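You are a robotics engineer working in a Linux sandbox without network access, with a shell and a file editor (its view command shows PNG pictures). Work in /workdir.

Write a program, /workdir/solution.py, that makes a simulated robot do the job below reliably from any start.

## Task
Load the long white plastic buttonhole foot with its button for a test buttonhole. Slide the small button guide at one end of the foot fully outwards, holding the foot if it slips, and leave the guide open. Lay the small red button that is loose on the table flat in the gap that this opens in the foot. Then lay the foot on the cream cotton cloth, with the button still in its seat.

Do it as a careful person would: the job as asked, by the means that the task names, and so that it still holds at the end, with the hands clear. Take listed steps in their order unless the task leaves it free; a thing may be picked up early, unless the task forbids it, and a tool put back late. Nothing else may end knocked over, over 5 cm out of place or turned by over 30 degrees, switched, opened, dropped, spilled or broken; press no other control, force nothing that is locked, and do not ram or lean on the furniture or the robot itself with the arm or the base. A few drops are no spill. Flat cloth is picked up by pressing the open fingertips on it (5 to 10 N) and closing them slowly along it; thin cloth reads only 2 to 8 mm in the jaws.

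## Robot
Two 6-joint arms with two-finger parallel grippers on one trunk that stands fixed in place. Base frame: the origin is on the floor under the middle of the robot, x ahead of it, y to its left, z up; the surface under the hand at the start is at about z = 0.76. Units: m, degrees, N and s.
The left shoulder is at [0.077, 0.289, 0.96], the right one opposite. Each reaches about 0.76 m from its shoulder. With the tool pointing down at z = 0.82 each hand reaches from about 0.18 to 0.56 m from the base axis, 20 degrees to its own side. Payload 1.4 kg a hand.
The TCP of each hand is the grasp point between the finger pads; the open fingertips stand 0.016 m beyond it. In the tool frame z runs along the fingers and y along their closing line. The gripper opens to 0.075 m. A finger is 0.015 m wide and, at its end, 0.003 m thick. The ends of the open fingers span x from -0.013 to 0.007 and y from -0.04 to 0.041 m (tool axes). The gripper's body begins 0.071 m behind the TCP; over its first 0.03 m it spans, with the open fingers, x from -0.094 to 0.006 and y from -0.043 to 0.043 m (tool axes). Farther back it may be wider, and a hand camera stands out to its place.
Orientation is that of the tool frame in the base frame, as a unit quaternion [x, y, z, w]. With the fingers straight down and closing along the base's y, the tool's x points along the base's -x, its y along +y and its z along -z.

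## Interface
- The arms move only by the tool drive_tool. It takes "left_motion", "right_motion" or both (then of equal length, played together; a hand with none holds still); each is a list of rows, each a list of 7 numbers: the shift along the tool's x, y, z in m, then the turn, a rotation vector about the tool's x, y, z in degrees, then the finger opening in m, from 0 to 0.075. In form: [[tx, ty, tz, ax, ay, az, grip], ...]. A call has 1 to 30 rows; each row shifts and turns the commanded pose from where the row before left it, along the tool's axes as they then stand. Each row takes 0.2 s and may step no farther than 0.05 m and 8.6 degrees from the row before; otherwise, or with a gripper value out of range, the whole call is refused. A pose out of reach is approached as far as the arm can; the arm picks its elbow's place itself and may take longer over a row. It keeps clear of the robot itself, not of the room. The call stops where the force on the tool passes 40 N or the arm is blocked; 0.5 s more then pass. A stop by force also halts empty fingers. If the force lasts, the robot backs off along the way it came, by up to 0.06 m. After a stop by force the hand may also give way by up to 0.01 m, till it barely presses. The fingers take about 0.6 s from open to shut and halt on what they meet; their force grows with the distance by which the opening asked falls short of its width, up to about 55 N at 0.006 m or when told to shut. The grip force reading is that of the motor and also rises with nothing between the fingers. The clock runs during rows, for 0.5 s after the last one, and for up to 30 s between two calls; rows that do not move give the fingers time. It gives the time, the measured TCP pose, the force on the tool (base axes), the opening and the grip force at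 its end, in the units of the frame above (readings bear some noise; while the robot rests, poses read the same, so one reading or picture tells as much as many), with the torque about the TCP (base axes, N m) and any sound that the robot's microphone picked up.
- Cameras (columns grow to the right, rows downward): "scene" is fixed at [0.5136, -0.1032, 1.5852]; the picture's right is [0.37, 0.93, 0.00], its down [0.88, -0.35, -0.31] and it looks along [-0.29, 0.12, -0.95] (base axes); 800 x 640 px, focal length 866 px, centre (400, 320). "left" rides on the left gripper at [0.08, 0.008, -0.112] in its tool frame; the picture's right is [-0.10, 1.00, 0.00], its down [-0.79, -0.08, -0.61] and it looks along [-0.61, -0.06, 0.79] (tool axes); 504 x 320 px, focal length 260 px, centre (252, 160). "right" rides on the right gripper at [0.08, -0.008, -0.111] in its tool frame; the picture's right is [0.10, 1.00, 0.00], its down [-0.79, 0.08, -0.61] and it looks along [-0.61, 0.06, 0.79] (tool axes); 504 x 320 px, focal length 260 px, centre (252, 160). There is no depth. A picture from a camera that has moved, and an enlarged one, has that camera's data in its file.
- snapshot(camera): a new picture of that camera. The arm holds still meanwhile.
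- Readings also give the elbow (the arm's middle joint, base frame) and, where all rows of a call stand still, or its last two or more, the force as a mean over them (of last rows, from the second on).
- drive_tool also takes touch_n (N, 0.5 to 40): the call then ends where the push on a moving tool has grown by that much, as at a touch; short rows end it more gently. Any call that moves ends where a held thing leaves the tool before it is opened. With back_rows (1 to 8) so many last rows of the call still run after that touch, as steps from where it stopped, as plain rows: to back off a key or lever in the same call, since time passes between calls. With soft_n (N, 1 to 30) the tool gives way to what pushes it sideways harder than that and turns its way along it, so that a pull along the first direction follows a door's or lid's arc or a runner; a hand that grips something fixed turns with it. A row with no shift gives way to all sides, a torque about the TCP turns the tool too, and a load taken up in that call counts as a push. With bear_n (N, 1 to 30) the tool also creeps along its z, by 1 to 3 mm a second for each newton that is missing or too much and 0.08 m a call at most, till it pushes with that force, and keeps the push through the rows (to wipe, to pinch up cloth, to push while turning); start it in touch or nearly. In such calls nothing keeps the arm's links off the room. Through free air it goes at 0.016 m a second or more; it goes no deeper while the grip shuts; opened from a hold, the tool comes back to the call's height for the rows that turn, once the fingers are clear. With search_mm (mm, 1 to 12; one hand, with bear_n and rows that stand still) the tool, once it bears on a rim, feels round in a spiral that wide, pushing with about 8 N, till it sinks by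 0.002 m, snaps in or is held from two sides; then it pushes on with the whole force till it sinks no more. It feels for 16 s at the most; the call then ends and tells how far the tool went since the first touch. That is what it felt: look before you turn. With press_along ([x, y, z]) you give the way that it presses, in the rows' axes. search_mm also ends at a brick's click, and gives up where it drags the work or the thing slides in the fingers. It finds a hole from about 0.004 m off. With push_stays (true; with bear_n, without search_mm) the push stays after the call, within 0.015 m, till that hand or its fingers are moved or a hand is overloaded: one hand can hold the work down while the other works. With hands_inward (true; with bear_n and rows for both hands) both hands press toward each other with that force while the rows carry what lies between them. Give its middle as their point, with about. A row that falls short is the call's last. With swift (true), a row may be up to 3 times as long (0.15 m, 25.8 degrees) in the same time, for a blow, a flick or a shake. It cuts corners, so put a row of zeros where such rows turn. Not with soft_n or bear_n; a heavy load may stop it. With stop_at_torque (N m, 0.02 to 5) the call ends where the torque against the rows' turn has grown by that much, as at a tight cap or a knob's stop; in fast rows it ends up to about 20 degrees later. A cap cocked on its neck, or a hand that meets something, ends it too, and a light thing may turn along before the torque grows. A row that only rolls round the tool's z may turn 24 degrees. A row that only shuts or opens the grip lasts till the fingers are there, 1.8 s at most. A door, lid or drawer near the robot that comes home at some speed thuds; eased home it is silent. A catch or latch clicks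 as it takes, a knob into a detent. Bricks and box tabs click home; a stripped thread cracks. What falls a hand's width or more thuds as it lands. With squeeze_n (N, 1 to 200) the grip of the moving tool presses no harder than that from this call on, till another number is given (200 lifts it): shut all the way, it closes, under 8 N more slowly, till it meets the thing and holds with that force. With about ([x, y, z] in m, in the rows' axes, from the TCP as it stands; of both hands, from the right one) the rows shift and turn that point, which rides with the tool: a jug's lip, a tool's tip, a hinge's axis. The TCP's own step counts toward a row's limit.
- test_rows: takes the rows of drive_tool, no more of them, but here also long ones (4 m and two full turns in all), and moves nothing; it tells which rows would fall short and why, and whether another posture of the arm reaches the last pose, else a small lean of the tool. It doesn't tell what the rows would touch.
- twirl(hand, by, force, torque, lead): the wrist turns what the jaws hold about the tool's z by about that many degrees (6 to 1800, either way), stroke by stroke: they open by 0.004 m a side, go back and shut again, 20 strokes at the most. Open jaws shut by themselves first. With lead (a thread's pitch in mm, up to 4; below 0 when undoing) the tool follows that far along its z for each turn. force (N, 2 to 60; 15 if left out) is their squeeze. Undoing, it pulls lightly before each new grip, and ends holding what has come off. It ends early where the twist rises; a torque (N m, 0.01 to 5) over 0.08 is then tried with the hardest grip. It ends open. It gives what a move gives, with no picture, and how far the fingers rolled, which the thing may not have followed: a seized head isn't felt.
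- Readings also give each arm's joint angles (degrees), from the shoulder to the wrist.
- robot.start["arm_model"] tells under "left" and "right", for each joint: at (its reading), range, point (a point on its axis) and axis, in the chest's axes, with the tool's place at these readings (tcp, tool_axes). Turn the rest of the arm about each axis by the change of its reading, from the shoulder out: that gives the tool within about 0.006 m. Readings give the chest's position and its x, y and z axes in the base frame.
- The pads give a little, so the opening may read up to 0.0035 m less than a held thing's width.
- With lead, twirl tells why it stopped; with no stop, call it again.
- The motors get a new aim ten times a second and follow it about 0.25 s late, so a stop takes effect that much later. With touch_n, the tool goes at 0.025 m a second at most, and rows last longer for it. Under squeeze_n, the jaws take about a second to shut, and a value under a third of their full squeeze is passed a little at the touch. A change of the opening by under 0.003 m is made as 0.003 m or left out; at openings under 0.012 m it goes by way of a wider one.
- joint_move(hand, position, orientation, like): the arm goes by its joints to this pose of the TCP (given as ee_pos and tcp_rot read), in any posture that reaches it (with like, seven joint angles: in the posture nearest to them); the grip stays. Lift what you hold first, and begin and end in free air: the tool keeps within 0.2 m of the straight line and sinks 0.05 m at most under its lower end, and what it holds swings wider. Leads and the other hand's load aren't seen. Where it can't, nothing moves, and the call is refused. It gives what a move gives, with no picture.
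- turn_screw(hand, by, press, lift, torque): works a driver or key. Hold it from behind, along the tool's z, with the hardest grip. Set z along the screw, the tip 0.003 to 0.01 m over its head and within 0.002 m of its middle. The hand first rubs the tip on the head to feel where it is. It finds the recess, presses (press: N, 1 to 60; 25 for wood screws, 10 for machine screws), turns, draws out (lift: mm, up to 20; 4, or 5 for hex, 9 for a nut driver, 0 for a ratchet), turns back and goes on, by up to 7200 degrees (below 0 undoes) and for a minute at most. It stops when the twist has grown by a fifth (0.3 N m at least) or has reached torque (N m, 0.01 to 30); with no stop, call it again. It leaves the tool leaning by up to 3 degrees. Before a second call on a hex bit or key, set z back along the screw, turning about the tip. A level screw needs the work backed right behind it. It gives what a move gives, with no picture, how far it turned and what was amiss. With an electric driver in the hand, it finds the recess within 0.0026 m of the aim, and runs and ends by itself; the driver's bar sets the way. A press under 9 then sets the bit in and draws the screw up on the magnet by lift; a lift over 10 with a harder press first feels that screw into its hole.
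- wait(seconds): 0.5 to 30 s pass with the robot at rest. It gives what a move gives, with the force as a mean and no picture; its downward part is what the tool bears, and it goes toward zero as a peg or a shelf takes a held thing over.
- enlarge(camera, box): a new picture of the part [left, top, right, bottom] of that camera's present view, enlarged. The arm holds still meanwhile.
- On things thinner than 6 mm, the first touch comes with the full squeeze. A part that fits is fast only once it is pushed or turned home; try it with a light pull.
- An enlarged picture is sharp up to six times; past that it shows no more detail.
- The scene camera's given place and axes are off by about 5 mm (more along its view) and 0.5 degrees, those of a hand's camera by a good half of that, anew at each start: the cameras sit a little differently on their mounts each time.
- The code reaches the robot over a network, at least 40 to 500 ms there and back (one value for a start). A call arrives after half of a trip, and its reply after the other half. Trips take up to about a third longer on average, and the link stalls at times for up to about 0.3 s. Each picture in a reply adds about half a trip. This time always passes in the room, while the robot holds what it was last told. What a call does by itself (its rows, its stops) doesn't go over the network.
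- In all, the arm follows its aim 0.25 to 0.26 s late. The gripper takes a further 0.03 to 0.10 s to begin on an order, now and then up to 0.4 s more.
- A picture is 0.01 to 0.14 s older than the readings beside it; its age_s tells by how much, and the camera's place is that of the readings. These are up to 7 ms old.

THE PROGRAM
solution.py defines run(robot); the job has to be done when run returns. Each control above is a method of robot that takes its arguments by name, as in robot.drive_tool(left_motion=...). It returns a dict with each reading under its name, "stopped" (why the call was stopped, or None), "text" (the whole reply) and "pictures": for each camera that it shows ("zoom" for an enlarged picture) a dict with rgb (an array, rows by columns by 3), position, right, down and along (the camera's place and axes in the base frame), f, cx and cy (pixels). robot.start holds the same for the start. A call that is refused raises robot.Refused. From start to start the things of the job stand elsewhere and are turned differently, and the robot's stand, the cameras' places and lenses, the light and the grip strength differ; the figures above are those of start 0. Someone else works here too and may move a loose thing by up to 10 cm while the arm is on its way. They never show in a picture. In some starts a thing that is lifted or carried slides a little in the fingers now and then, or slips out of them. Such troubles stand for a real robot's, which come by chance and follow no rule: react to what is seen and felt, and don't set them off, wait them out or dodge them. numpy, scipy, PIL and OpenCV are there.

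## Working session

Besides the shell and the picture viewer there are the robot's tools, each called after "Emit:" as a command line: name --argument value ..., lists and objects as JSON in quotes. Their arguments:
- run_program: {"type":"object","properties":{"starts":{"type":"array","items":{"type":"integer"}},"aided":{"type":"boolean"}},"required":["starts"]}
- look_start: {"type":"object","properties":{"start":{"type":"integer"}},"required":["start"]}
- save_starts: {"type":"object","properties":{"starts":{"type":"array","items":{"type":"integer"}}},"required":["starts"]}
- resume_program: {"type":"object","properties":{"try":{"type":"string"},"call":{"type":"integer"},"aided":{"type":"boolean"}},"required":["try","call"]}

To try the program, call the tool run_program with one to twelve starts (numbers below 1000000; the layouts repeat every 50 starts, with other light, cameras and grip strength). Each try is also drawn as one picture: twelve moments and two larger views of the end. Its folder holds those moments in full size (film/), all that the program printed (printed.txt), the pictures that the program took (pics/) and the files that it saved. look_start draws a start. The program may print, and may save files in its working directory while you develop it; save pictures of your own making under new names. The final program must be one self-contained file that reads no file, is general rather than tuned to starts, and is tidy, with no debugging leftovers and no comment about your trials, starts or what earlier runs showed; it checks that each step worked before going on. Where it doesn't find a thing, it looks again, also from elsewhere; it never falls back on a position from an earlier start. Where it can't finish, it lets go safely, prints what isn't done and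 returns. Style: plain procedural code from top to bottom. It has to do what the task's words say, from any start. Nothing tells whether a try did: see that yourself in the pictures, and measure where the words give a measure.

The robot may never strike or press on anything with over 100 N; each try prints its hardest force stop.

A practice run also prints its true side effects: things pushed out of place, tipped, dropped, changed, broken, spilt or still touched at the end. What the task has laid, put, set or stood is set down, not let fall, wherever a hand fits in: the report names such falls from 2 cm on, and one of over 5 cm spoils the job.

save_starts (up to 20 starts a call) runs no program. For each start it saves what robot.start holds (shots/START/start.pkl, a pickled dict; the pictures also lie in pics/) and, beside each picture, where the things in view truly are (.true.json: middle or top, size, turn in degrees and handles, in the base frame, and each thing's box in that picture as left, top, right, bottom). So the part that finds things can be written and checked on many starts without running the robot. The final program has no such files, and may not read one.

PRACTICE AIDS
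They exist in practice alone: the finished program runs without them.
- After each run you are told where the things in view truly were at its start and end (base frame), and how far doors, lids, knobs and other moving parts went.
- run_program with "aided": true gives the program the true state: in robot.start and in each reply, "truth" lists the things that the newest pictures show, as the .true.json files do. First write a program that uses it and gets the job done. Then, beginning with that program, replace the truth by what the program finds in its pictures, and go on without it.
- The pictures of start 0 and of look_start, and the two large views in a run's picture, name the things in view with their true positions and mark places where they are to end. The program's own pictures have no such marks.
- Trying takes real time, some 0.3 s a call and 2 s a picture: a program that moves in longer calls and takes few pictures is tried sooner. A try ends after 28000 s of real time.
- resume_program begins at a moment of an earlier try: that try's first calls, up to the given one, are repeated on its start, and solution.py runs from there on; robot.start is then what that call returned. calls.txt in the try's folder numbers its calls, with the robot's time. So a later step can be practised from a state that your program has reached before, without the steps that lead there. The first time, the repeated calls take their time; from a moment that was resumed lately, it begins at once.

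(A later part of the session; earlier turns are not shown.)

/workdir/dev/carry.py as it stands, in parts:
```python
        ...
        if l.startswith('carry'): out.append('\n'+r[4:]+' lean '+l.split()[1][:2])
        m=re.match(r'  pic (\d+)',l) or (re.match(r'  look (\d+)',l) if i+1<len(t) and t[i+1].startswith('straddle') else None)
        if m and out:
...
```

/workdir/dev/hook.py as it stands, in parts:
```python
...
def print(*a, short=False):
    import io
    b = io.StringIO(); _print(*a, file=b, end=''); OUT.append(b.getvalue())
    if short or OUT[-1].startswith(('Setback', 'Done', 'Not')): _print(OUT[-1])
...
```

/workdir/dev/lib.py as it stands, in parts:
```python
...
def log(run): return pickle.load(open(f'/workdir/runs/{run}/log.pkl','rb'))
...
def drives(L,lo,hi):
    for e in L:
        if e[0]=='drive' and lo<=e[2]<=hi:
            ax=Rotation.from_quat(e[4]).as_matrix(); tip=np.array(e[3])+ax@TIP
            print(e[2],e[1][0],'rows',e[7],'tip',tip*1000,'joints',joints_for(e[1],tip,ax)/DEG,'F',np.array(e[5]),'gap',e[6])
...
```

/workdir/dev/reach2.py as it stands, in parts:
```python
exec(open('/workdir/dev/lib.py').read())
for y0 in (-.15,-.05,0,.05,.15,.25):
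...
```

Emit:
run_program --starts '[100,101,102,103,104,105]' --aided true

```text
start 100: the program ran to its end; ended at 773 s after 558 calls; force stops 0; side effects: none; picture: runs/020_start100/film.png
truly, at the start (base frame, m): button guide plate middle [0.348, -0.084, 0.763], slid to 0.012 (shut 0.012, open 0.028); small button middle [0.427, 0.05, 0.761], turned -37.0 degrees; button seat top [0.346, -0.094, 0.763], turned 171.0 degrees; white buttonhole foot middle [0.358, -0.03, 0.764], turned 171.0 degrees; cotton sample piece middle [0.52, -0.018, 0.76], its own corners [[0.441, 0.047, 0.761], [0.447, -0.081, 0.76], [0.594, -0.08, 0.761], [0.588, 0.047, 0.76]], 100% lying open; small button middle [0.46, -0.122, 0.761], turned -27.0 degrees; zigzag presser foot middle [0.514, -0.215, 0.763], turned -90.0 degrees; buttonhole foot carriage middle [0.36, -0.004, 0.762], slid to -0.0 (shut 0.0, open 0.034); spare bobbin middle [0.525, -0.275, 0.766], turned -52.0 degrees; cloth offcut middle [0.489, 0.167, 0.761], its own corners [[0.448, 0.193, 0.76], [0.48, 0.13, 0.76], [0.529, 0.142, 0.76], [0.497, 0.205, 0.76]], 100% lying open; lint brush middle [0.449, 0.258, 0.763], turned -78.0 degrees; large button middle [0.565, -0.115, 0.761], turned -77.0 degrees; bobbin cover latch middle [0.619, -0.321, 0.847], slid to -0.0 (shut 0.0, open 0.003); accessory tray middle [0.621, -0.296, 0.812], slid to 0.0 (shut 0.0, open 0.1); bobbin cover middle [0.623, -0.351, 0.847], turned -90.0 degrees; tailors chalk middle [0.569, 0.122, 0.763], turned -64.0 degrees
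truly, at the end (base frame, m): button guide plate middle [0.566, -0.046, 0.764], slid to 0.0278 (shut 0.012, open 0.028); small button middle [0.56, -0.042, 0.765], turned -84.0 degrees; button seat top [0.562, -0.043, 0.764], turned -129.0 degrees; white buttonhole foot middle [0.512, 0.0, 0.765], turned -129.0 degrees; cotton sample piece middle [0.519, -0.017, 0.76], its own corners [[0.441, 0.047, 0.761], [0.446, -0.08, 0.76], [0.593, -0.079, 0.761], [0.588, 0.048, 0.76]], 100% lying open; lint brush middle [0.449, 0.258, 0.763], turned -78.0 degrees; spare bobbin middle [0.525, -0.275, 0.766], turned -52.0 degrees; thimble middle [0.53, 0.265, 0.771], turned -90.0 degrees; pressing board middle [0.525, 0.535, 0.766], turned -90.0 degrees; zigzag presser foot middle [0.514, -0.215, 0.763], turned -90.0 degrees; cloth offcut middle [0.489, 0.167, 0.761], its own corners [[0.448, 0.193, 0.76], [0.48, 0.13, 0.76], [0.529, 0.142, 0.76], [0.497, 0.205, 0.76]], 100% lying open; small button middle [0.46, -0.122, 0.761], turned -27.0 degrees; accessory tray middle [0.621, -0.296, 0.812], slid to 0.0 (shut 0.0, open 0.1); sewing machine middle [0.642, -0.42, 0.937], turned -90.0 degrees; tailors chalk middle [0.569, 0.122, 0.763], turned -64.0 degrees; large button middle [0.565, -0.115, 0.761], turned -77.0 degrees
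truly, parts that move: button guide plate slides from 12 (shut) to 28 (open) mm: 12 at the start, 12 to 28 on the way, 27.8 at the end; buttonhole foot carriage slides from 0 (shut) to 34 (open) mm: -0 at the start, -0.1 to 0.1 on the way, -0 at the end; bobbin cover latch slides from 0 (shut) to 3 (open) mm: -0 at the start, -0 to -0 on the way, -0 at the end; accessory tray slides from 0 (shut) to 100 (open) mm: 0 at the start, 0 to 0 on the way, 0 at the end
Setback: the foot is no longer where it was
Setback SABOTAGE [ 0. 11.  1.]
Setback: the foot is no longer where it was
Setback: the fingertips do not get down beside the foot
Setback: the fingertips do not get down beside the foot
Setback: the fingertips do not get down beside the foot
Setback: the fingertips do not get down beside the foot
Done.

start 101: the program ran to its end; ended at 693 s after 456 calls; force stops 0; side effects: none; picture: runs/020_start101/film.png
truly, at the start (base frame, m): button guide plate middle [0.409, -0.024, 0.763], slid to 0.012 (shut 0.012, open 0.028); small button middle [0.364, 0.129, 0.761], turned -89.0 degrees; button seat top [0.414, -0.032, 0.763], turned -144.0 degrees; white buttonhole foot middle [0.377, 0.022, 0.764], turned -144.0 degrees; cotton sample piece middle [0.52, -0.018, 0.76], its own corners [[0.441, 0.047, 0.761], [0.447, -0.081, 0.76], [0.594, -0.08, 0.761], [0.588, 0.047, 0.76]], 100% lying open; lint brush middle [0.449, 0.258, 0.763], turned -78.0 degrees; cloth offcut middle [0.489, 0.167, 0.761], its own corners [[0.448, 0.193, 0.76], [0.48, 0.13, 0.76], [0.529, 0.142, 0.76], [0.497, 0.205, 0.76]], 100% lying open; buttonhole foot carriage middle [0.36, 0.041, 0.762], slid to -0.0 (shut 0.0, open 0.034); thimble middle [0.53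, 0.265, 0.771], turned -90.0 degrees; small button middle [0.46, -0.122, 0.761], turned -27.0 degrees; tailors chalk middle [0.569, 0.122, 0.763], turned -64.0 degrees; zigzag presser foot middle [0.514, -0.215, 0.763], turned -90.0 degrees; reverse key middle [0.587, -0.325, 0.972], slid to -0.0 (shut 0.0, open 0.003); spare bobbin middle [0.525, -0.275, 0.766], turned -52.0 degrees; large button middle [0.565, -0.115, 0.761], turned -77.0 degrees; large button middle [0.644, 0.201, 0.765], turned -55.0 degrees
truly, at the end (base frame, m): button guide plate middle [0.41, -0.029, 0.763], slid to 0.0279 (shut 0.012, open 0.028); small button middle [0.408, -0.025, 0.764], turned -20.0 degrees; button seat top [0.406, -0.025, 0.763], turned -146.0 degrees; white buttonhole foot middle [0.371, 0.03, 0.764], turned -146.0 degrees; cotton sample piece middle [0.52, -0.018, 0.76], its own corners [[0.441, 0.047, 0.761], [0.447, -0.081, 0.76], [0.594, -0.08, 0.761], [0.588, 0.047, 0.76]], 100% lying open; lint brush middle [0.449, 0.258, 0.763], turned -78.0 degrees; spare bobbin middle [0.525, -0.275, 0.766], turned -52.0 degrees; thimble middle [0.53, 0.265, 0.771], turned -90.0 degrees; zigzag presser foot middle [0.514, -0.215, 0.763], turned -90.0 degrees; pressing board middle [0.525, 0.535, 0.766], turned -90.0 degrees; cloth offcut middle [0.489, 0.167, 0.761], its own corners [[0.448, 0.193, 0.76], [0.48, 0.13, 0.76], [0.529, 0.142, 0.76], [0.497, 0.205, 0.76]], 100% lying open; small button middle [0.46, -0.122, 0.761], turned -27.0 degrees; accessory tray middle [0.621, -0.296, 0.812], slid to 0.0 (shut 0.0, open 0.1); sewing machine middle [0.642, -0.42, 0.937], turned -90.0 degrees; buttonhole foot carriage middle [0.355, 0.051, 0.762], slid to 0.0 (shut 0.0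, open 0.034); tailors chalk middle [0.569, 0.122, 0.763], turned -64.0 degrees
truly, parts that move: button guide plate slides from 12 (shut) to 28 (open) mm: 12 at the start, 12 to 28 on the way, 27.9 at the end; buttonhole foot carriage slides from 0 (shut) to 34 (open) mm: -0 at the start, -0.1 to 0.1 on the way, 0 at the end; reverse key slides from 0 (shut) to 3 (open) mm: -0 at the start, -0 to -0 on the way, -0 at the end; presser foot lever turns from 0 (shut) to 55 (open) degrees: 0.8 at the start, 0.8 to 0.8 on the way, 0.8 at the end; accessory tray slides from 0 (shut) to 100 (open) mm: 0 at the start, 0 to 0 on the way, 0 at the end
Setback SABOTAGE [-32.   0.   6.]
Setback: the foot is no longer where it was
Setback: the foot is no longer where it was
Setback: the foot is no longer where it was
Setback: the foot is no longer where it was
Setback: the foot is no longer where it was
Setback: the foot is no longer where it was
Setback: the foot is no longer where it was
Setback: the foot is no longer where it was
Setback: the foot is no longer where it was
Setback: the foot is no longer where it was
Setback: the foot is no longer where it was
Setback: the foot is no longer where it was
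Setback: the foot is no longer where it was
Setback: the foot is no longer where it was
Setback: the foot is no longer where it was
Setback: the foot is no longer where it was
Setback: the foot is no longer where it was
Setback: the foot is no longer where it was
Setback: the foot is no longer where it was
Setback: the foot is no longer where it was
Setback: the foot is no longer where it was
Not done: lay the foot on the cloth

start 102: the program ran to its end; ended at 986 s after 612 calls; force stops 0; side effects: none; picture: runs/020_start102/film.png
truly, at the start (base frame, m): button guide plate middle [0.326, -0.086, 0.763], slid to 0.012 (shut 0.012, open 0.028); small button middle [0.297, 0.072, 0.761], turned -149.0 degrees; button seat top [0.333, -0.093, 0.763], turned -133.0 degrees; white buttonhole foot middle [0.286, -0.048, 0.764], turned -133.0 degrees; cotton sample piece middle [0.47, -0.018, 0.76], its own corners [[0.391, 0.047, 0.761], [0.397, -0.081, 0.76], [0.544, -0.08, 0.761], [0.538, 0.048, 0.76]], 100% lying open; buttonhole foot carriage middle [0.266, -0.032, 0.762], slid to -0.0 (shut 0.0, open 0.034); cloth offcut middle [0.439, 0.168, 0.761], its own corners [[0.398, 0.193, 0.76], [0.43, 0.13, 0.76], [0.479, 0.142, 0.76], [0.447, 0.205, 0.76]], 100% lying open; spare bobbin middle [0.475, -0.275, 0.766], turned -52.0 degrees; zigzag presser foot middle [0.465, -0.215, 0.763], turned -90.0 degrees; lint brush middle [0.399, 0.258, 0.763], turned -78.0 degrees; tailors chalk middle [0.519, 0.122, 0.763], turned -64.0 degrees; small button middle [0.41, -0.122, 0.761], turned -27.0 degrees; bobbin cover latch middle [0.569, -0.32, 0.847], slid to -0.0 (shut 0.0, open 0.003); bobbin cover spring middle [0.573, -0.331,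 0.847], slid to 0.0002 (shut 0.0, open 0.003); bobbin cover middle [0.573, -0.35, 0.847], turned -90.0 degrees; accessory tray middle [0.571, -0.296, 0.812], slid to 0.0 (shut 0.0, open 0.1)
truly, at the end (base frame, m): button guide plate middle [0.332, -0.092, 0.763], slid to 0.028 (shut 0.012, open 0.028); small button middle [0.327, -0.091, 0.764], turned 102.0 degrees; button seat top [0.327, -0.089, 0.763], turned -135.0 degrees; white buttonhole foot middle [0.282, -0.041, 0.764], turned -135.0 degrees; cotton sample piece middle [0.47, -0.018, 0.76], its own corners [[0.391, 0.047, 0.761], [0.397, -0.081, 0.76], [0.544, -0.08, 0.761], [0.538, 0.048, 0.76]], 100% lying open; lint brush middle [0.399, 0.258, 0.763], turned -78.0 degrees; spare bobbin middle [0.475, -0.275, 0.766], turned -52.0 degrees; thimble middle [0.48, 0.265, 0.771], turned -90.0 degrees; creased cotton piece middle [0.478, 0.531, 0.773], its own corners [[0.373, 0.663, 0.774], [0.367, 0.42, 0.783], [0.567, 0.406, 0.774], [0.577, 0.649, 0.773]], 100% lying open; pressing board middle [0.475, 0.535, 0.766], turned -90.0 degrees; zigzag presser foot middle [0.465, -0.215, 0.763], turned -90.0 degrees; bobbin cover middle [0.573, -0.35, 0.847], turned -90.0 degrees; bobbin cover latch middle [0.569, -0.32, 0.847], slid to -0.0 (shut 0.0, open 0.003); bobbin cover spring middle [0.573, -0.331, 0.847], slid to 0.0002 (shut 0.0, open 0.003); thread bobbin middle [0.574, -0.35, 0.84], turned -44.0 degrees; cloth offcut middle [0.439, 0.168, 0.761], its own corners [[0.398, 0.193, 0.76], [0.43, 0.13, 0.76], [0.479, 0.142, 0.76], [0.447, 0.205, 0.76]], 100% lying open
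truly, parts that move: button guide plate slides from 12 (shut) to 28 (open) mm: 12 at the start, 12 to 28 on the way, 28 at the end; buttonhole foot carriage slides from 0 (shut) to 34 (open) mm: -0 at the start, -0.1 to 0.1 on the way, 0 at the end; bobbin cover latch slides from 0 (shut) to 3 (open) mm: -0 at the start, -0 to -0 on the way, -0 at the end; bobbin cover spring slides from 0 (shut) to 3 (open) mm: 0.2 at the start, 0.2 to 0.2 on the way, 0.2 at the end; accessory tray slides from 0 (shut) to 100 (open) mm: 0 at the start, 0 to 0 on the way, 0 at the end; feed dogs slides from 0 (shut) to 3 (open) mm: 0 at the start, 0 to 0 on the way, 0 at the end
  TEXT 80 ['stopped in row 4 (right hand): the held thing left the tool; the commanded pose is now the measured one']
Setback: the right arm stopped: stopped in row 4 (right hand): the held thing left the tool; the commanded pose is now the measured one
Setback: the foot is no longer where it was
Setback: the foot is no longer where it was
Setback: the foot is no longer where it was
Setback: the foot is no longer where it was
Setback: the foot is no longer where it was
Setback: the foot is no longer where it was
Setback: the foot is no longer where it was
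Setback: the foot is no longer where it was
Setback: the foot is no longer where it was
Setback: the foot is no longer where it was
Setback: the foot is no longer where it was
Setback: the foot is no longer where it was
Setback: the foot is no longer where it was
Setback: the foot is no longer where it was
Setback: the foot is no longer where it was
Setback: the foot is no longer where it was
Setback: the foot is no longer where it was
Setback: the foot is no longer where it was
Setback: the foot is no longer where it was
Setback: the foot is no longer where it was
Setback: the foot is no longer where it was
Setback: the foot is no longer where it was
Not done: lay the foot on the cloth

start 103: the program ran to its end; ended at 609 s after 406 calls; force stops 0; side effects: none; picture: runs/020_start103/film.png
truly, at the start (base frame, m): button guide plate middle [0.281, -0.017, 0.763], slid to 0.012 (shut 0.012, open 0.028); small button middle [0.384, 0.087, 0.761], turned 112.0 degrees; button seat top [0.271, -0.014, 0.763], turned 77.0 degrees; white buttonhole foot middle [0.335, -0.031, 0.764], turned 77.0 degrees; cotton sample piece middle [0.52, -0.068, 0.76], its own corners [[0.441, -0.003, 0.761], [0.447, -0.131, 0.76], [0.594, -0.13, 0.761], [0.588, -0.003, 0.76]], 100% lying open; lint brush middle [0.449, 0.208, 0.763], turned -78.0 degrees; small button middle [0.46, -0.172, 0.761], turned -27.0 degrees; cloth offcut middle [0.489, 0.117, 0.761], its own corners [[0.448, 0.143, 0.76], [0.48, 0.08, 0.76], [0.529, 0.092, 0.76], [0.497, 0.155, 0.76]], 100% lying open; thimble middle [0.53, 0.215, 0.771], turned -90.0 degrees; buttonhole foot carriage middle [0.36, -0.035, 0.762], slid to -0.0 (shut 0.0, open 0.034); zigzag presser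 foot middle [0.514, -0.265, 0.763], turned -90.0 degrees; tailors chalk middle [0.569, 0.072, 0.763], turned -64.0 degrees; large button middle [0.565, -0.165, 0.761], turned -77.0 degrees; spare bobbin middle [0.525, -0.325, 0.766], turned -52.0 degrees; large button middle [0.644, 0.151, 0.765], turned -55.0 degrees; small button middle [0.641, 0.115, 0.765], turned -11.0 degrees
truly, at the end (base frame, m): button guide plate middle [0.283, -0.022, 0.763], slid to 0.0279 (shut 0.012, open 0.028); small button middle [0.344, -0.033, 0.761], turned 132.0 degrees; button seat top [0.288, -0.023, 0.763], turned 79.0 degrees; white buttonhole foot middle [0.352, -0.037, 0.764], turned 79.0 degrees; cotton sample piece middle [0.52, -0.068, 0.76], its own corners [[0.441, -0.003, 0.761], [0.447, -0.131, 0.76], [0.594, -0.13, 0.761], [0.588, -0.003, 0.76]], 100% lying open; spare bobbin middle [0.525, -0.325, 0.766], turned -52.0 degrees; zigzag presser foot middle [0.514, -0.265, 0.763], turned -90.0 degrees; small button middle [0.46, -0.172, 0.761], turned -27.0 degrees; bobbin cover latch middle [0.619, -0.371, 0.847], slid to -0.0 (shut 0.0, open 0.003); accessory tray middle [0.621, -0.346, 0.812], slid to 0.0 (shut 0.0, open 0.1); cloth offcut middle [0.489, 0.117, 0.761], its own corners [[0.448, 0.143, 0.76], [0.48, 0.08, 0.76], [0.529, 0.092, 0.76], [0.497, 0.155, 0.76]], 100% lying open; sewing machine middle [0.642, -0.47, 0.937], turned -90.0 degrees; buttonhole foot carriage middle [0.378, -0.04, 0.762], slid to 0.0 (shut 0.0, open 0.034); large button middle [0.565, -0.165, 0.761], turned -77.0 degrees
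truly, parts that move: button guide plate slides from 12 (shut) to 28 (open) mm: 12 at the start, 12 to 28 on the way, 27.9 at the end; buttonhole foot carriage slides from 0 (shut) to 34 (open) mm: -0 at the start, -0.1 to 0.2 on the way, 0 at the end; start and stop key slides from 0 (shut) to 3 (open) mm: -0 at the start, -0 to -0 on the way, -0 at the end; accessory tray slides from 0 (shut) to 100 (open) mm: 0 at the start, 0 to 0 on the way, 0 at the end; needle bar slides from 0 (shut) to 30 (open) mm: 0 at the start, 0 to 0 on the way, 0 at the end; bobbin cover latch slides from 0 (shut) to 3 (open) mm: -0 at the start, -0 to -0 on the way, -0 at the end
Setback SABOTAGE [-70.   1.   5.]
Setback: the button is no longer where it was
Setback: the button is no longer where it was
Setback: the button is no longer where it was
Setback: the button is no longer where it was
Setback: the button is no longer where it was
Setback: the fingers closed on nothing, or on the wrong thing
Setback: the button is no longer where it was
Setback: the button is no longer where it was
Setback: the button is no longer where it was
Setback: the button is no longer where it was
Setback: the button is no longer where it was
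Setback: the button is no longer where it was
Setback: the button is no longer where it was
Setback: the button is no longer where it was
Setback: the button is no longer where it was
Setback: the button is no longer where it was
Setback: the button is no longer where it was
Setback: the button is no longer where it was
Setback: the button is no longer where it was
Setback: the button is no longer where it was
Setback: the button is no longer where it was
Setback: the button is no longer where it was
Not done: seat the button; lay the foot on the cloth

start 104: the program ran to its end; ended at 1230 s after 675 calls; force stops 0; side effects: none; picture: runs/020_start104/film.png
truly, at the start (base frame, m): button guide plate middle [0.349, 0.054, 0.763], slid to 0.012 (shut 0.012, open 0.028); small button middle [0.302, 0.039, 0.761], turned 158.0 degrees; button seat top [0.349, 0.065, 0.763], turned 4.0 degrees; white buttonhole foot middle [0.352, -0.001, 0.764], turned 4.0 degrees; cotton sample piece middle [0.47, -0.018, 0.76], its own corners [[0.391, 0.047, 0.761], [0.397, -0.081, 0.76], [0.544, -0.08, 0.761], [0.538, 0.047, 0.76]], 100% lying open; lint brush middle [0.399, 0.258, 0.763], turned -78.0 degrees; cloth offcut middle [0.439, 0.168, 0.761], its own corners [[0.398, 0.193, 0.76], [0.43, 0.13, 0.76], [0.479, 0.142, 0.76], [0.447, 0.205, 0.76]], 100% lying open; thimble middle [0.48, 0.265, 0.771], turned -90.0 degrees; buttonhole foot carriage middle [0.356, -0.026, 0.762], slid to -0.0 (shut 0.0, open 0.034); small button middle [0.41, -0.122, 0.761], turned -27.0 degrees; tailors chalk middle [0.519, 0.122, 0.763], turned -64.0 degrees; zigzag presser foot middle [0.464, -0.215, 0.763], turned -90.0 degrees; large button middle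 [0.515, -0.115, 0.761], turned -77.0 degrees; small button middle [0.591, 0.165, 0.765], turned -11.0 degrees; large button middle [0.594, 0.201, 0.765], turned -55.0 degrees; small button middle [0.611, 0.194, 0.765], turned -51.0 degrees
truly, at the end (base frame, m): button guide plate middle [0.348, 0.063, 0.763], slid to 0.028 (shut 0.012, open 0.028); small button middle [0.35, 0.06, 0.764], turned 128.0 degrees; button seat top [0.349, 0.058, 0.763], turned 5.0 degrees; white buttonhole foot middle [0.353, -0.008, 0.764], turned 5.0 degrees; cotton sample piece middle [0.47, -0.018, 0.76], its own corners [[0.391, 0.047, 0.761], [0.397, -0.081, 0.76], [0.544, -0.08, 0.761], [0.538, 0.047, 0.76]], 100% lying open; lint brush middle [0.399, 0.258, 0.763], turned -78.0 degrees; start and stop key middle [0.537, -0.325, 0.946], slid to -0.0 (shut 0.0, open 0.003); reverse key middle [0.537, -0.325, 0.972], slid to -0.0 (shut 0.0, open 0.003); spare bobbin middle [0.475, -0.275, 0.766], turned -52.0 degrees; thimble middle [0.48, 0.265, 0.771], turned -90.0 degrees; zigzag presser foot middle [0.464, -0.215, 0.763], turned -90.0 degrees; creased cotton piece middle [0.478, 0.531, 0.773], its own corners [[0.373, 0.663, 0.774], [0.367, 0.42, 0.783], [0.567, 0.406, 0.774], [0.577, 0.649, 0.773]], 100% lying open; bobbin cover middle [0.573, -0.351, 0.847], turned -90.0 degrees; bobbin cover latch middle [0.569, -0.321, 0.847], slid to -0.0 (shut 0.0, open 0.003); pressing board middle [0.475, 0.535, 0.766], turned -90.0 degrees; thread bobbin middle [0.574, -0.351, 0.84], turned -44.0 degrees
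truly, parts that move: button guide plate slides from 12 (shut) to 28 (open) mm: 12 at the start, 12 to 28 on the way, 28 at the end; buttonhole foot carriage slides from 0 (shut) to 34 (open) mm: -0 at the start, -0 to 0.1 on the way, 0 at the end; start and stop key slides from 0 (shut) to 3 (open) mm: -0 at the start, -0 to -0 on the way, -0 at the end; bobbin cover latch slides from 0 (shut) to 3 (open) mm: -0 at the start, -0 to -0 on the way, -0 at the end; reverse key slides from 0 (shut) to 3 (open) mm: -0 at the start, -0 to -0 on the way, -0 at the end
Setback: the foot is no longer where it was
Setback: the foot is no longer where it was
Setback: the foot is no longer where it was
Setback: the foot is no longer where it was
Setback: the foot is no longer where it was
Setback: the foot is no longer where it was
Setback: the foot is no longer where it was
Setback: the foot is no longer where it was
Setback: the foot is no longer where it was
Setback: the foot is no longer where it was
Setback: the foot is no longer where it was
Setback: the foot is no longer where it was
Setback: the foot is no longer where it was
Setback: the foot is no longer where it was
Setback: the foot is no longer where it was
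Setback: the foot is no longer where it was
Setback: the foot is no longer where it was
Setback: the foot is no longer where it was
Setback: the foot is no longer where it was
Setback: the foot is no longer where it was
Setback: the foot is no longer where it was
Setback: the foot is no longer where it was
Not done: lay the foot on the cloth

start 105: the program ran to its end; ended at 964 s after 668 calls; force stops 0; side effects: none; picture: runs/020_start105/film.png
truly, at the start (base frame, m): button guide plate middle [0.377, 0.009, 0.764], slid to 0.012 (shut 0.012, open 0.028); small button middle [0.367, 0.097, 0.761], turned 18.0 degrees; button seat top [0.385, 0.003, 0.763], turned -119.0 degrees; white buttonhole foot middle [0.329, 0.037, 0.765], turned -119.0 degrees; cotton sample piece middle [0.47, -0.018, 0.76], its own corners [[0.391, 0.047, 0.761], [0.397, -0.081, 0.76], [0.544, -0.08, 0.761], [0.538, 0.047, 0.76]], 100% lying open; lint brush middle [0.399, 0.258, 0.763], turned -78.0 degrees; cloth offcut middle [0.439, 0.168, 0.761], its own corners [[0.398, 0.193, 0.76], [0.43, 0.13, 0.76], [0.479, 0.142, 0.76], [0.447, 0.205, 0.76]], 100% lying open; thimble middle [0.48, 0.265, 0.771], turned -90.0 degrees; tailors chalk middle [0.519, 0.122, 0.763], turned -64.0 degrees; buttonhole foot carriage middle [0.306, 0.048, 0.762], slid to 0.0 (shut 0.0, open 0.034); large button middle [0.594, 0.201, 0.765], turned -55.0 degrees; small button middle [0.591, 0.165, 0.765], turned -11.0 degrees; small button middle [0.611, 0.194, 0.765], turned -51.0 degrees; large button middle [0.609, 0.249, 0.765], turned -22.0 degrees; large button middle [0.614, 0.212, 0.765], turned -31.0 degrees; small button middle [0.613, 0.231, 0.765], turned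 -25.0 degrees
truly, at the end (base frame, m): button guide plate middle [0.384, 0.004, 0.764], slid to 0.028 (shut 0.012, open 0.028); small button middle [0.38, 0.004, 0.765], turned 20.0 degrees; button seat top [0.379, 0.006, 0.763], turned -120.0 degrees; white buttonhole foot middle [0.323, 0.04, 0.765], turned -120.0 degrees; cotton sample piece middle [0.47, -0.018, 0.76], its own corners [[0.391, 0.046, 0.761], [0.397, -0.081, 0.76], [0.544, -0.08, 0.761], [0.538, 0.047, 0.76]], 100% lying open; lint brush middle [0.399, 0.258, 0.763], turned -78.0 degrees; spare bobbin middle [0.475, -0.275, 0.766], turned -52.0 degrees; thimble middle [0.48, 0.265, 0.771], turned -90.0 degrees; zigzag presser foot middle [0.464, -0.215, 0.763], turned -90.0 degrees; pressing board middle [0.475, 0.535, 0.766], turned -90.0 degrees; bobbin cover latch middle [0.569, -0.321, 0.847], slid to -0.0 (shut 0.0, open 0.003); bobbin cover middle [0.573, -0.351, 0.847], turned -90.0 degrees; thread bobbin middle [0.574, -0.351, 0.84], turned -44.0 degrees; cloth offcut middle [0.439, 0.168, 0.761], its own corners [[0.398, 0.193, 0.76], [0.43, 0.13, 0.76], [0.479, 0.142, 0.76], [0.447, 0.205, 0.76]], 100% lying open; accessory tray middle [0.571, -0.296, 0.812], slid to 0.0 (shut 0.0, open 0.1); sewing machine middle [0.592, -0.42, 0.937], turned -90.0 degrees
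truly, parts that move: button guide plate slides from 12 (shut) to 28 (open) mm: 12 at the start, 12 to 28 on the way, 28 at the end; buttonhole foot carriage slides from 0 (shut) to 34 (open) mm: 0 at the start, -0.1 to 0 on the way, -0.1 at the end; start and stop key slides from 0 (shut) to 3 (open) mm: -0 at the start, -0 to -0 on the way, -0 at the end; accessory tray slides from 0 (shut) to 100 (open) mm: 0 at the start, 0 to 0 on the way, 0 at the end; bobbin cover latch slides from 0 (shut) to 3 (open) mm: -0 at the start, -0 to -0 on the way, -0 at the end
Setback: the foot is no longer where it was
Setback SABOTAGE [  2. -17.   0.]
Setback: the foot is no longer where it was
Setback: the foot is no longer where it was
Setback: the foot is no longer where it was
Setback: the foot is no longer where it was
Setback: the foot is no longer where it was
Setback: the foot is no longer where it was
Setback: the foot is no longer where it was
Setback: the foot is no longer where it was
Setback: the foot is no longer where it was
Setback: the foot is no longer where it was
Setback: the foot is no longer where it was
Setback: the foot is no longer where it was
Setback: the foot is no longer where it was
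Setback: the foot is no longer where it was
Setback: the foot is no longer where it was
Setback: the foot is no longer where it was
Setback: the foot is no longer where it was
Setback: the foot is no longer where it was
Setback: the foot is no longer where it was
Setback: the foot is no longer where it was
Setback: the foot is no longer where it was
Not done: lay the foot on the cloth
```

```bash
cd /workdir && for s in 101 102 104 105; do echo == $s; grep -v "grip\|sank\|lift" runs/020_start$s/full.txt | tail -8 | cut -c1-140; done; echo; grep -v "grip\|sank\|lift\|  look" runs/020_start100/full.txt | sed -n 8,60p | cut -c1-130
```

```text
== 101
Setback: the foot is no longer where it was
SCENE foot [371.   27.1 760. ] yaw -56.3 slide 15.4 shares 1.00 1.00 button None in gap [66.4  2.4  3. ] cloth [520. -21. 760.] 0 0.90
  look 446 r tip in foot [15.   7.7 60.1] moved [ 2.4 -0.7  0.6] slide 16.0 sh 0.84 0.97 skew [-2.6 -0.2]
  look 448 r tip in foot [ 3.2  6.6 56.2] moved [-1.7  0.9 -0.6] slide 16.0 sh 0.99 1.00 skew [-2.3 -0.2]
carry 0.0 -0.035 3.141592653589793 18
Setback: the foot is no longer where it was
SCENE foot [371.   27.1 760. ] yaw -56.3 slide 15.4 shares 1.00 1.00 button None in gap [66.4  2.4  3. ] cloth [520. -21. 760.] 0 0.90
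Not done: lay the foot on the cloth
== 102
  look 589 r tip in foot [20.9 11.3 60.9] moved [-4.4 -1.1 -2.5] slide 16.0 sh 0.86 0.92 skew [ 2.2 -2.5]
  look 591 r tip in foot [ 4.4  5.9 57.1] moved [4.  1.  2.4] slide 16.0 sh 0.92 0.97 skew [ 2.5 -2.4]
carry 0.0 -0.035 0 18
  look 594 r tip in foot [-35.3   4.6  32.8] moved [-3.4 -0.1 -2.4] slide 16.0 sh 0.93 0.44 skew [ 2.5 -2.4]
  look 604 r tip in foot [-39.2  -1.9  13.8] moved [ 1.2 -1.  -0.4] slide 16.0 sh 0.98 0.55 skew [ 2.5 -2.4]
Setback: the foot is no longer where it was
SCENE foot [286.9 -39.7 760. ] yaw -45.0 slide 15.7 shares 1.00 0.99 button None in gap [66.9 -1.4  3. ] cloth [475. -15. 760.] 0 0.94
Not done: lay the foot on the cloth
== 104
Setback: the foot is no longer where it was
SCENE foot [367.4   9.3 760. ] yaw 96.0 slide 17.6 shares 0.98 0.83 button None in gap [68.5 -1.6  3. ] cloth [484.  -3. 760.] 0 0.89
  look 653 l tip in foot [ 8.3 -2.3 58.9] moved [-2.5 -6.9  1.9] slide 17.6 sh 1.00 0.67 skew [-1.8  4.1]
  look 655 l tip in foot [ 7.9 -7.6 60.7] moved [ 2.6  1.3 -3.4] slide 17.6 sh 0.79 0.60 skew [-1.7  4.9]
carry 0.0 -0.035 3.141592653589793 4
Setback: the foot is no longer where it was
SCENE foot [366.7   9.5 760. ] yaw 95.9 slide 17.5 shares 0.98 0.74 button None in gap [68.4 -1.4  3. ] cloth [481.   0. 760.] 0 0.89
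Not done: lay the foot on the cloth
== 105
  look 644 r tip in foot [ 9.   7.6 53.5] moved [-2.5  3.3  2.7] slide 16.0 sh 0.79 0.89 skew [2.8 4.1]
carry 0.0 -0.035 0 18
  look 647 r tip in foot [-41.3   3.4  34.4] moved [ 2.1 -2.5 -1.7] slide 16.0 sh 0.94 0.94 skew [2.8 4.1]
  look 656 r tip in foot [-39.2  -1.5  12. ] moved [ 0.6  1.  -0. ] slide 16.0 sh 0.93 0.45 skew [2.8 4.1]
  look 658 r tip in foot [-39.   -0.8  12.3] moved [ 0.3 -0.2  0.5] slide 16.0 sh 0.94 0.48 skew [2.8 4.1]
Setback: the foot is no longer where it was
SCENE foot [322.9  42.8 760. ] yaw -29.7 slide 15.0 shares 0.99 0.98 button None in gap [67.2 -1.9  3. ] cloth [472. -15. 760.] 0 0.89
Not done: lay the foot on the cloth

held [-1.6 -0.1 -0. ] 0.014
at seat [ 0.3 -0.8 -0.4]
Setback SABOTAGE [ 0. 11.  1.]
SCENE foot [335.8  69.9 760. ] yaw -93.5 slide 16.1 shares 1.00 0.99 button [342.1   3.4 760. ] in gap None cloth [520. -21. 760.]
carry 0.0 -0.035 0 9
Setback: the foot is no longer where it was
SCENE foot [335.8  69.9 760. ] yaw -93.5 slide 16.1 shares 1.00 0.99 button [343.2   3.7 760. ] in gap None cloth [520. -21. 760.]
carry 0.0 -0.035 0 9
straddle [-0.5 -1.6 -1.3]
  pic 158 tip [334.4 109.1 776.6] gap 0.0205
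  pic 160 tip [333.1 125.  776.6] gap 0.0205
  pic 163 tip [329.5 133.1 760.2] gap 0.0205
  pic 176 tip [329.7 133.5 789.1] gap 0.0328
SCENE foot [351.8  99.3 760. ] yaw -58.5 slide 15.9 shares 1.00 0.99 button [343.3   2.7 760. ] in gap None cloth [520. -21. 760.]
at button [-1.4 -0.4  0. ]
held [-2.4 -0.2  0. ] 0.014
held [-2.9 -0.1  0. ] 0.0144
at seat [-2.3 -0.4 -0.2]
SCENE foot [351.5  99.8 760. ] yaw -58.6 slide 15.8 shares 1.00 0.98 button None in gap [63.3 -0.2  3. ] cloth [520. -21. 760.] 0 
carry 10.0 -0.035 0 18
straddle [-5.2 -1.5 -2. ]
straddle [-8.3 -3.6 -1.6]
straddle [-8.8 -3.5 -1.6]
straddle [-6.  -1.9 -1.4]
Setback: the fingertips do not get down beside the foot
SCENE foot [351.5  99.8 760. ] yaw -58.6 slide 15.8 shares 1.00 0.98 button None in gap [63.3 -0.2  3. ] cloth [520. -21. 760.] 0 
carry 10.0 -0.035 0 18
straddle [-4.9 -1.2 -1.6]
straddle [-5.8 -2.6 -1.3]
straddle [-4.9 -1.1 -1.6]
straddle [-4.6 -1.8 -1.4]
Setback: the fingertips do not get down beside the foot
SCENE foot [351.5  99.8 760. ] yaw -58.6 slide 15.8 shares 1.00 0.98 button None in gap [63.3 -0.2  3. ] cloth [520. -21. 760.] 0 
carry 10.0 -0.035 0 18
straddle [-7.  -2.2 -1.5]
straddle [-6.1 -2.1 -1.5]
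straddle [-8.5 -2.7 -1.6]
straddle [-11.4  -3.9  -1.7]
Setback: the fingertips do not get down beside the foot
SCENE foot [351.5  99.8 760. ] yaw -58.6 slide 15.8 shares 1.00 0.98 button None in gap [63.3 -0.2  3. ] cloth [520. -21. 760.] 0 
carry 10.0 -0.035 0 18
straddle [-10.3  -4.2  -1.7]
straddle [-8.2 -2.5 -1.3]
straddle [-7.9 -3.6 -1.3]
straddle [-6.  -1.5 -1.2]
Setback: the fingertips do not get down beside the foot
SCENE foot [351.5  99.8 760. ] yaw -58.6 slide 15.8 shares 1.00 0.98 button None in gap [63.3 -0.2  3. ] cloth [520. -21. 760.] 0 
carry 10.0 -0.035 0 18
straddle [-4.  -1.1 -1. ]
straddle [-6.   0.4 -1.5]
straddle [-3.2 -0.9 -1.2]
  pic 534 tip [330.2 139.  779.3] gap 0.0205
  pic 536 tip [485.5  14.2 780.7] gap 0.0205
```

```bash
cd /workdir && grep -n "" runs/020_start100/full.txt | grep -A16 -m1 "carry 10.0" | cut -c1-130; python3 - <<'E'
exec(open('/workdir/dev/lib.py').read())
import re
t=open('runs/020_start100/full.txt').read(); i=t.index('carry 10.0'); n=int(re.search(r'look (\d+)',t[i:]).group(1))
drives(log('020_start100'),n-1,n+26)
E
```

```text
93:carry 10.0 -0.035 0 18
94:  look 238 l tip in foot [-38.7   0.7  30.2] moved [-1.1 -0.9  1.8] slide 16.0 sh 0.94 0.97 skew [-1.1  0.8]
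95:  look 242 l tip in foot [-37.5   1.4  12.5] moved [-1.  -0.6  0.2] slide 16.0 sh 0.96 1.00 skew [-1.1  0.8]
96:  look 244 l tip in foot [-37.    0.5  14.3] moved [-0.  -0.4  0.6] slide 16.0 sh 0.97 0.89 skew [-1.1  0.8]
97:  sank 2.132965239422857
98:  sank 0.40000000000006697
99:  look 249 l tip in foot [-42.1  -1.5  -1. ] moved [0.  1.6 0.1] slide 16.0 sh 0.96 0.96 skew [-1.1  0.8]
100:straddle [-5.2 -1.5 -2. ]
101:  look 253 l tip in foot [-37.7  -0.   14.4] moved [ 0.6  0.1 -0.2] slide 16.0 sh 0.97 0.92 skew [-1.1  0.8]
102:  sank 3.03154031008801
103:  sank 0.20486345265746664
104:  look 258 l tip in foot [-45.2  -3.6  -0.6] moved [-0.4 -0.   0. ] slide 16.0 sh 0.96 1.00 skew [-1.1  0.8]
105:straddle [-8.3 -3.6 -1.6]
106:  look 262 l tip in foot [-37.9   0.1  14.1] moved [-0.1 -0.5  0. ] slide 16.0 sh 0.94 0.93 skew [-1.1  0.8]
107:  sank 2.845856669834279
108:  sank 0.29520285277695457
109:  look 267 l tip in foot [-45.7  -3.5  -0.6] moved [ 0.2  0.8 -0.3] slide 16.0 sh 0.96 1.00 skew [-1.1  0.8]
237 l rows 2 tip [332.18 131.98 792.36] joints [-33.07  21.22 120.06  29.08  -3.69  26.33] F [ 2.2 -1.6  0.5] gap 0.0346
239 l rows 2 tip [331.54 132.48 777.55] joints [-33.33  23.22 121.4   25.75  -3.21  26.27] F [0.7 0.8 0.9] gap 0.0346
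240 l rows 2 tip [330.36 132.83 775.43] joints [-33.38  23.59 121.45  25.67  -3.22  26.23] F [-1.1  1.3  1.7] gap 0.0346
241 l rows 2 tip [332.58 130.72 774.86] joints [-33.44  23.75 121.39  25.    -3.3   26.25] F [-1.5  1.7  2.4] gap 0.0346
243 l rows 2 tip [332.03 129.49 777.27] joints [-33.69  23.24 121.45  25.2   -3.25  26.15] F [ 2.9 -0.4 -1.4] gap 0.0346
245 l rows 5 tip [330.53 130.69 764.27] joints [-33.65  24.93 122.8   22.16  -3.25  26.09] F [-0.3 -0.4  1.5] gap 0.0346
246 l rows 4 tip [327.34 133.05 762.14] joints [-33.8   25.06 123.26  22.16  -2.93  26.09] F [-0.2  0.5  1. ] gap 0.0346
247 l rows 4 tip [326.74 133.55 761.74] joints [-33.79  25.   123.49  22.    -2.93  26.1 ] F [ 3.2 -1.3  1.9] gap 0.0346
248 l rows 2 tip [327.67 134.54 762.15] joints [-33.54  24.89 123.53  21.95  -2.95  26.09] F [ 1.9 -1.5 -1.4] gap 0.0346
250 l rows 4 tip [325.95 136.15 775.84] joints [-33.46  22.43 123.14  24.92  -2.97  26.17] F [ 3.1 -1.8 -2.7] gap 0.0346
251 l rows 2 tip [329.25 131.64 778.06] joints [-33.62  22.79 121.9   25.55  -3.27  26.07] F [-1.8  1.8 -0.1] gap 0.0346
252 l rows 2 tip [331.77 131.5  777.26] joints [-33.32  23.2  121.51  25.42  -3.41  26.1 ] F [-5.   1.5  0.8] gap 0.0346
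254 l rows 5 tip [329.88 132.03 765.16] joints [-33.49  24.75 122.79  22.57  -3.27  26.  ] F [0.5 1.1 2.2] gap 0.0346
255 l rows 4 tip [325.31 134.82 762.13] joints [-33.51  24.87 123.55  22.4   -3.32  26.04] F [ 0.3 -1.1  0.3] gap 0.0346
256 l rows 4 tip [324.39 135.44 761.93] joints [-33.48  24.81 123.71  22.41  -3.31  25.82] F [ 3.3 -2.   2.5] gap 0.0346
257 l rows 2 tip [324.39 136.14 762.33] joints [-33.38  24.68 123.79  22.46  -3.32  25.92] F [ 1.6 -0.9 -2.4] gap 0.0346
259 l rows 4 tip [322.04 138.17 775.52] joints [-33.3   22.25 123.49  25.42  -3.35  26.  ] F [ 0.5 -0.3 -2.6] gap 0.0346
260 l rows 2 tip [329.08 133.54 777.95] joints [-33.28  22.77 121.95  25.75  -3.45  26.31] F [-3.4  2.   0. ] gap 0.0346
261 l rows 2 tip [331.29 131.28 777.07] joints [-33.42  23.09 121.75  25.18  -3.41  26.26] F [-0.4  0.9  1. ] gap 0.0346
263 l rows 5 tip [330.18 132.63 764.76] joints [-33.38  24.8  122.84  22.49  -3.3   26.21] F [-0.1  0.8  1.6] gap 0.0346
264 l rows 4 tip [324.23 136.57 761.92] joints [-33.34  24.85 123.64  22.67  -3.36  26.21] F [-0.5  0.9  0.2] gap 0.0346
```

```bash
cd /workdir && cat > dev/miss.py <<'E'
import glob,re,sys,numpy as np
np.set_printoptions(precision=1,suppress=True,linewidth=200)
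from collections import defaultdict
D=defaultdict(list)
for d in sorted(sum([glob.glob('/workdir/runs/%s_*'%a) for a in sys.argv[1:]],[])):
    sank=[]; last=None
    for l in open(d+'/full.txt'):
        if l.startswith('  sank'): sank.append(float(l.split()[1]))
        if l.startswith(('SCENE','  pic')): sank=[]; last=None
        m=re.match(r'(in gap|at seat|at button|straddle) \[(.*)\]',l)
        if m:
            D[m.group(1)].append([*map(float,m.group(2).split()),sank[0] if sank else 0,last==m.group(1)]); sank=[]; last=m.group(1)
for k,v in D.items():
    v=np.array(v); f=v[v[:,4]==0]
    print(k,'n',len(f),'retries',int(v[:,4].sum()),'first: mean',f[:,:4].mean(0),'sd',f[:,:4].std(0),'max',np.abs(f[:,:4]).max(0))
E
python3 dev/miss.py 016 017 018 019 020
```

```text
in gap n 27 retries 0 first: mean [ 0.2  0.2 -1.3  1.2] sd [0.6 0.9 0.8 0.8] max [1.6 2.5 2.9 3. ]
at button n 34 retries 11 first: mean [-0.9  0.3  0.   2.1] sd [2.  0.9 0.  1.4] max [4.8 2.3 0.  5.3]
at seat n 29 retries 1 first: mean [-0.4 -0.3 -0.8  1. ] sd [1.5 0.5 1.  0.9] max [5.9 1.1 3.4 3.2]
straddle n 41 retries 14 first: mean [-0.6 -0.6 -0.8  1.4] sd [2.5 1.  0.8 0.9] max [10.3  4.2  2.6  3.3]
```

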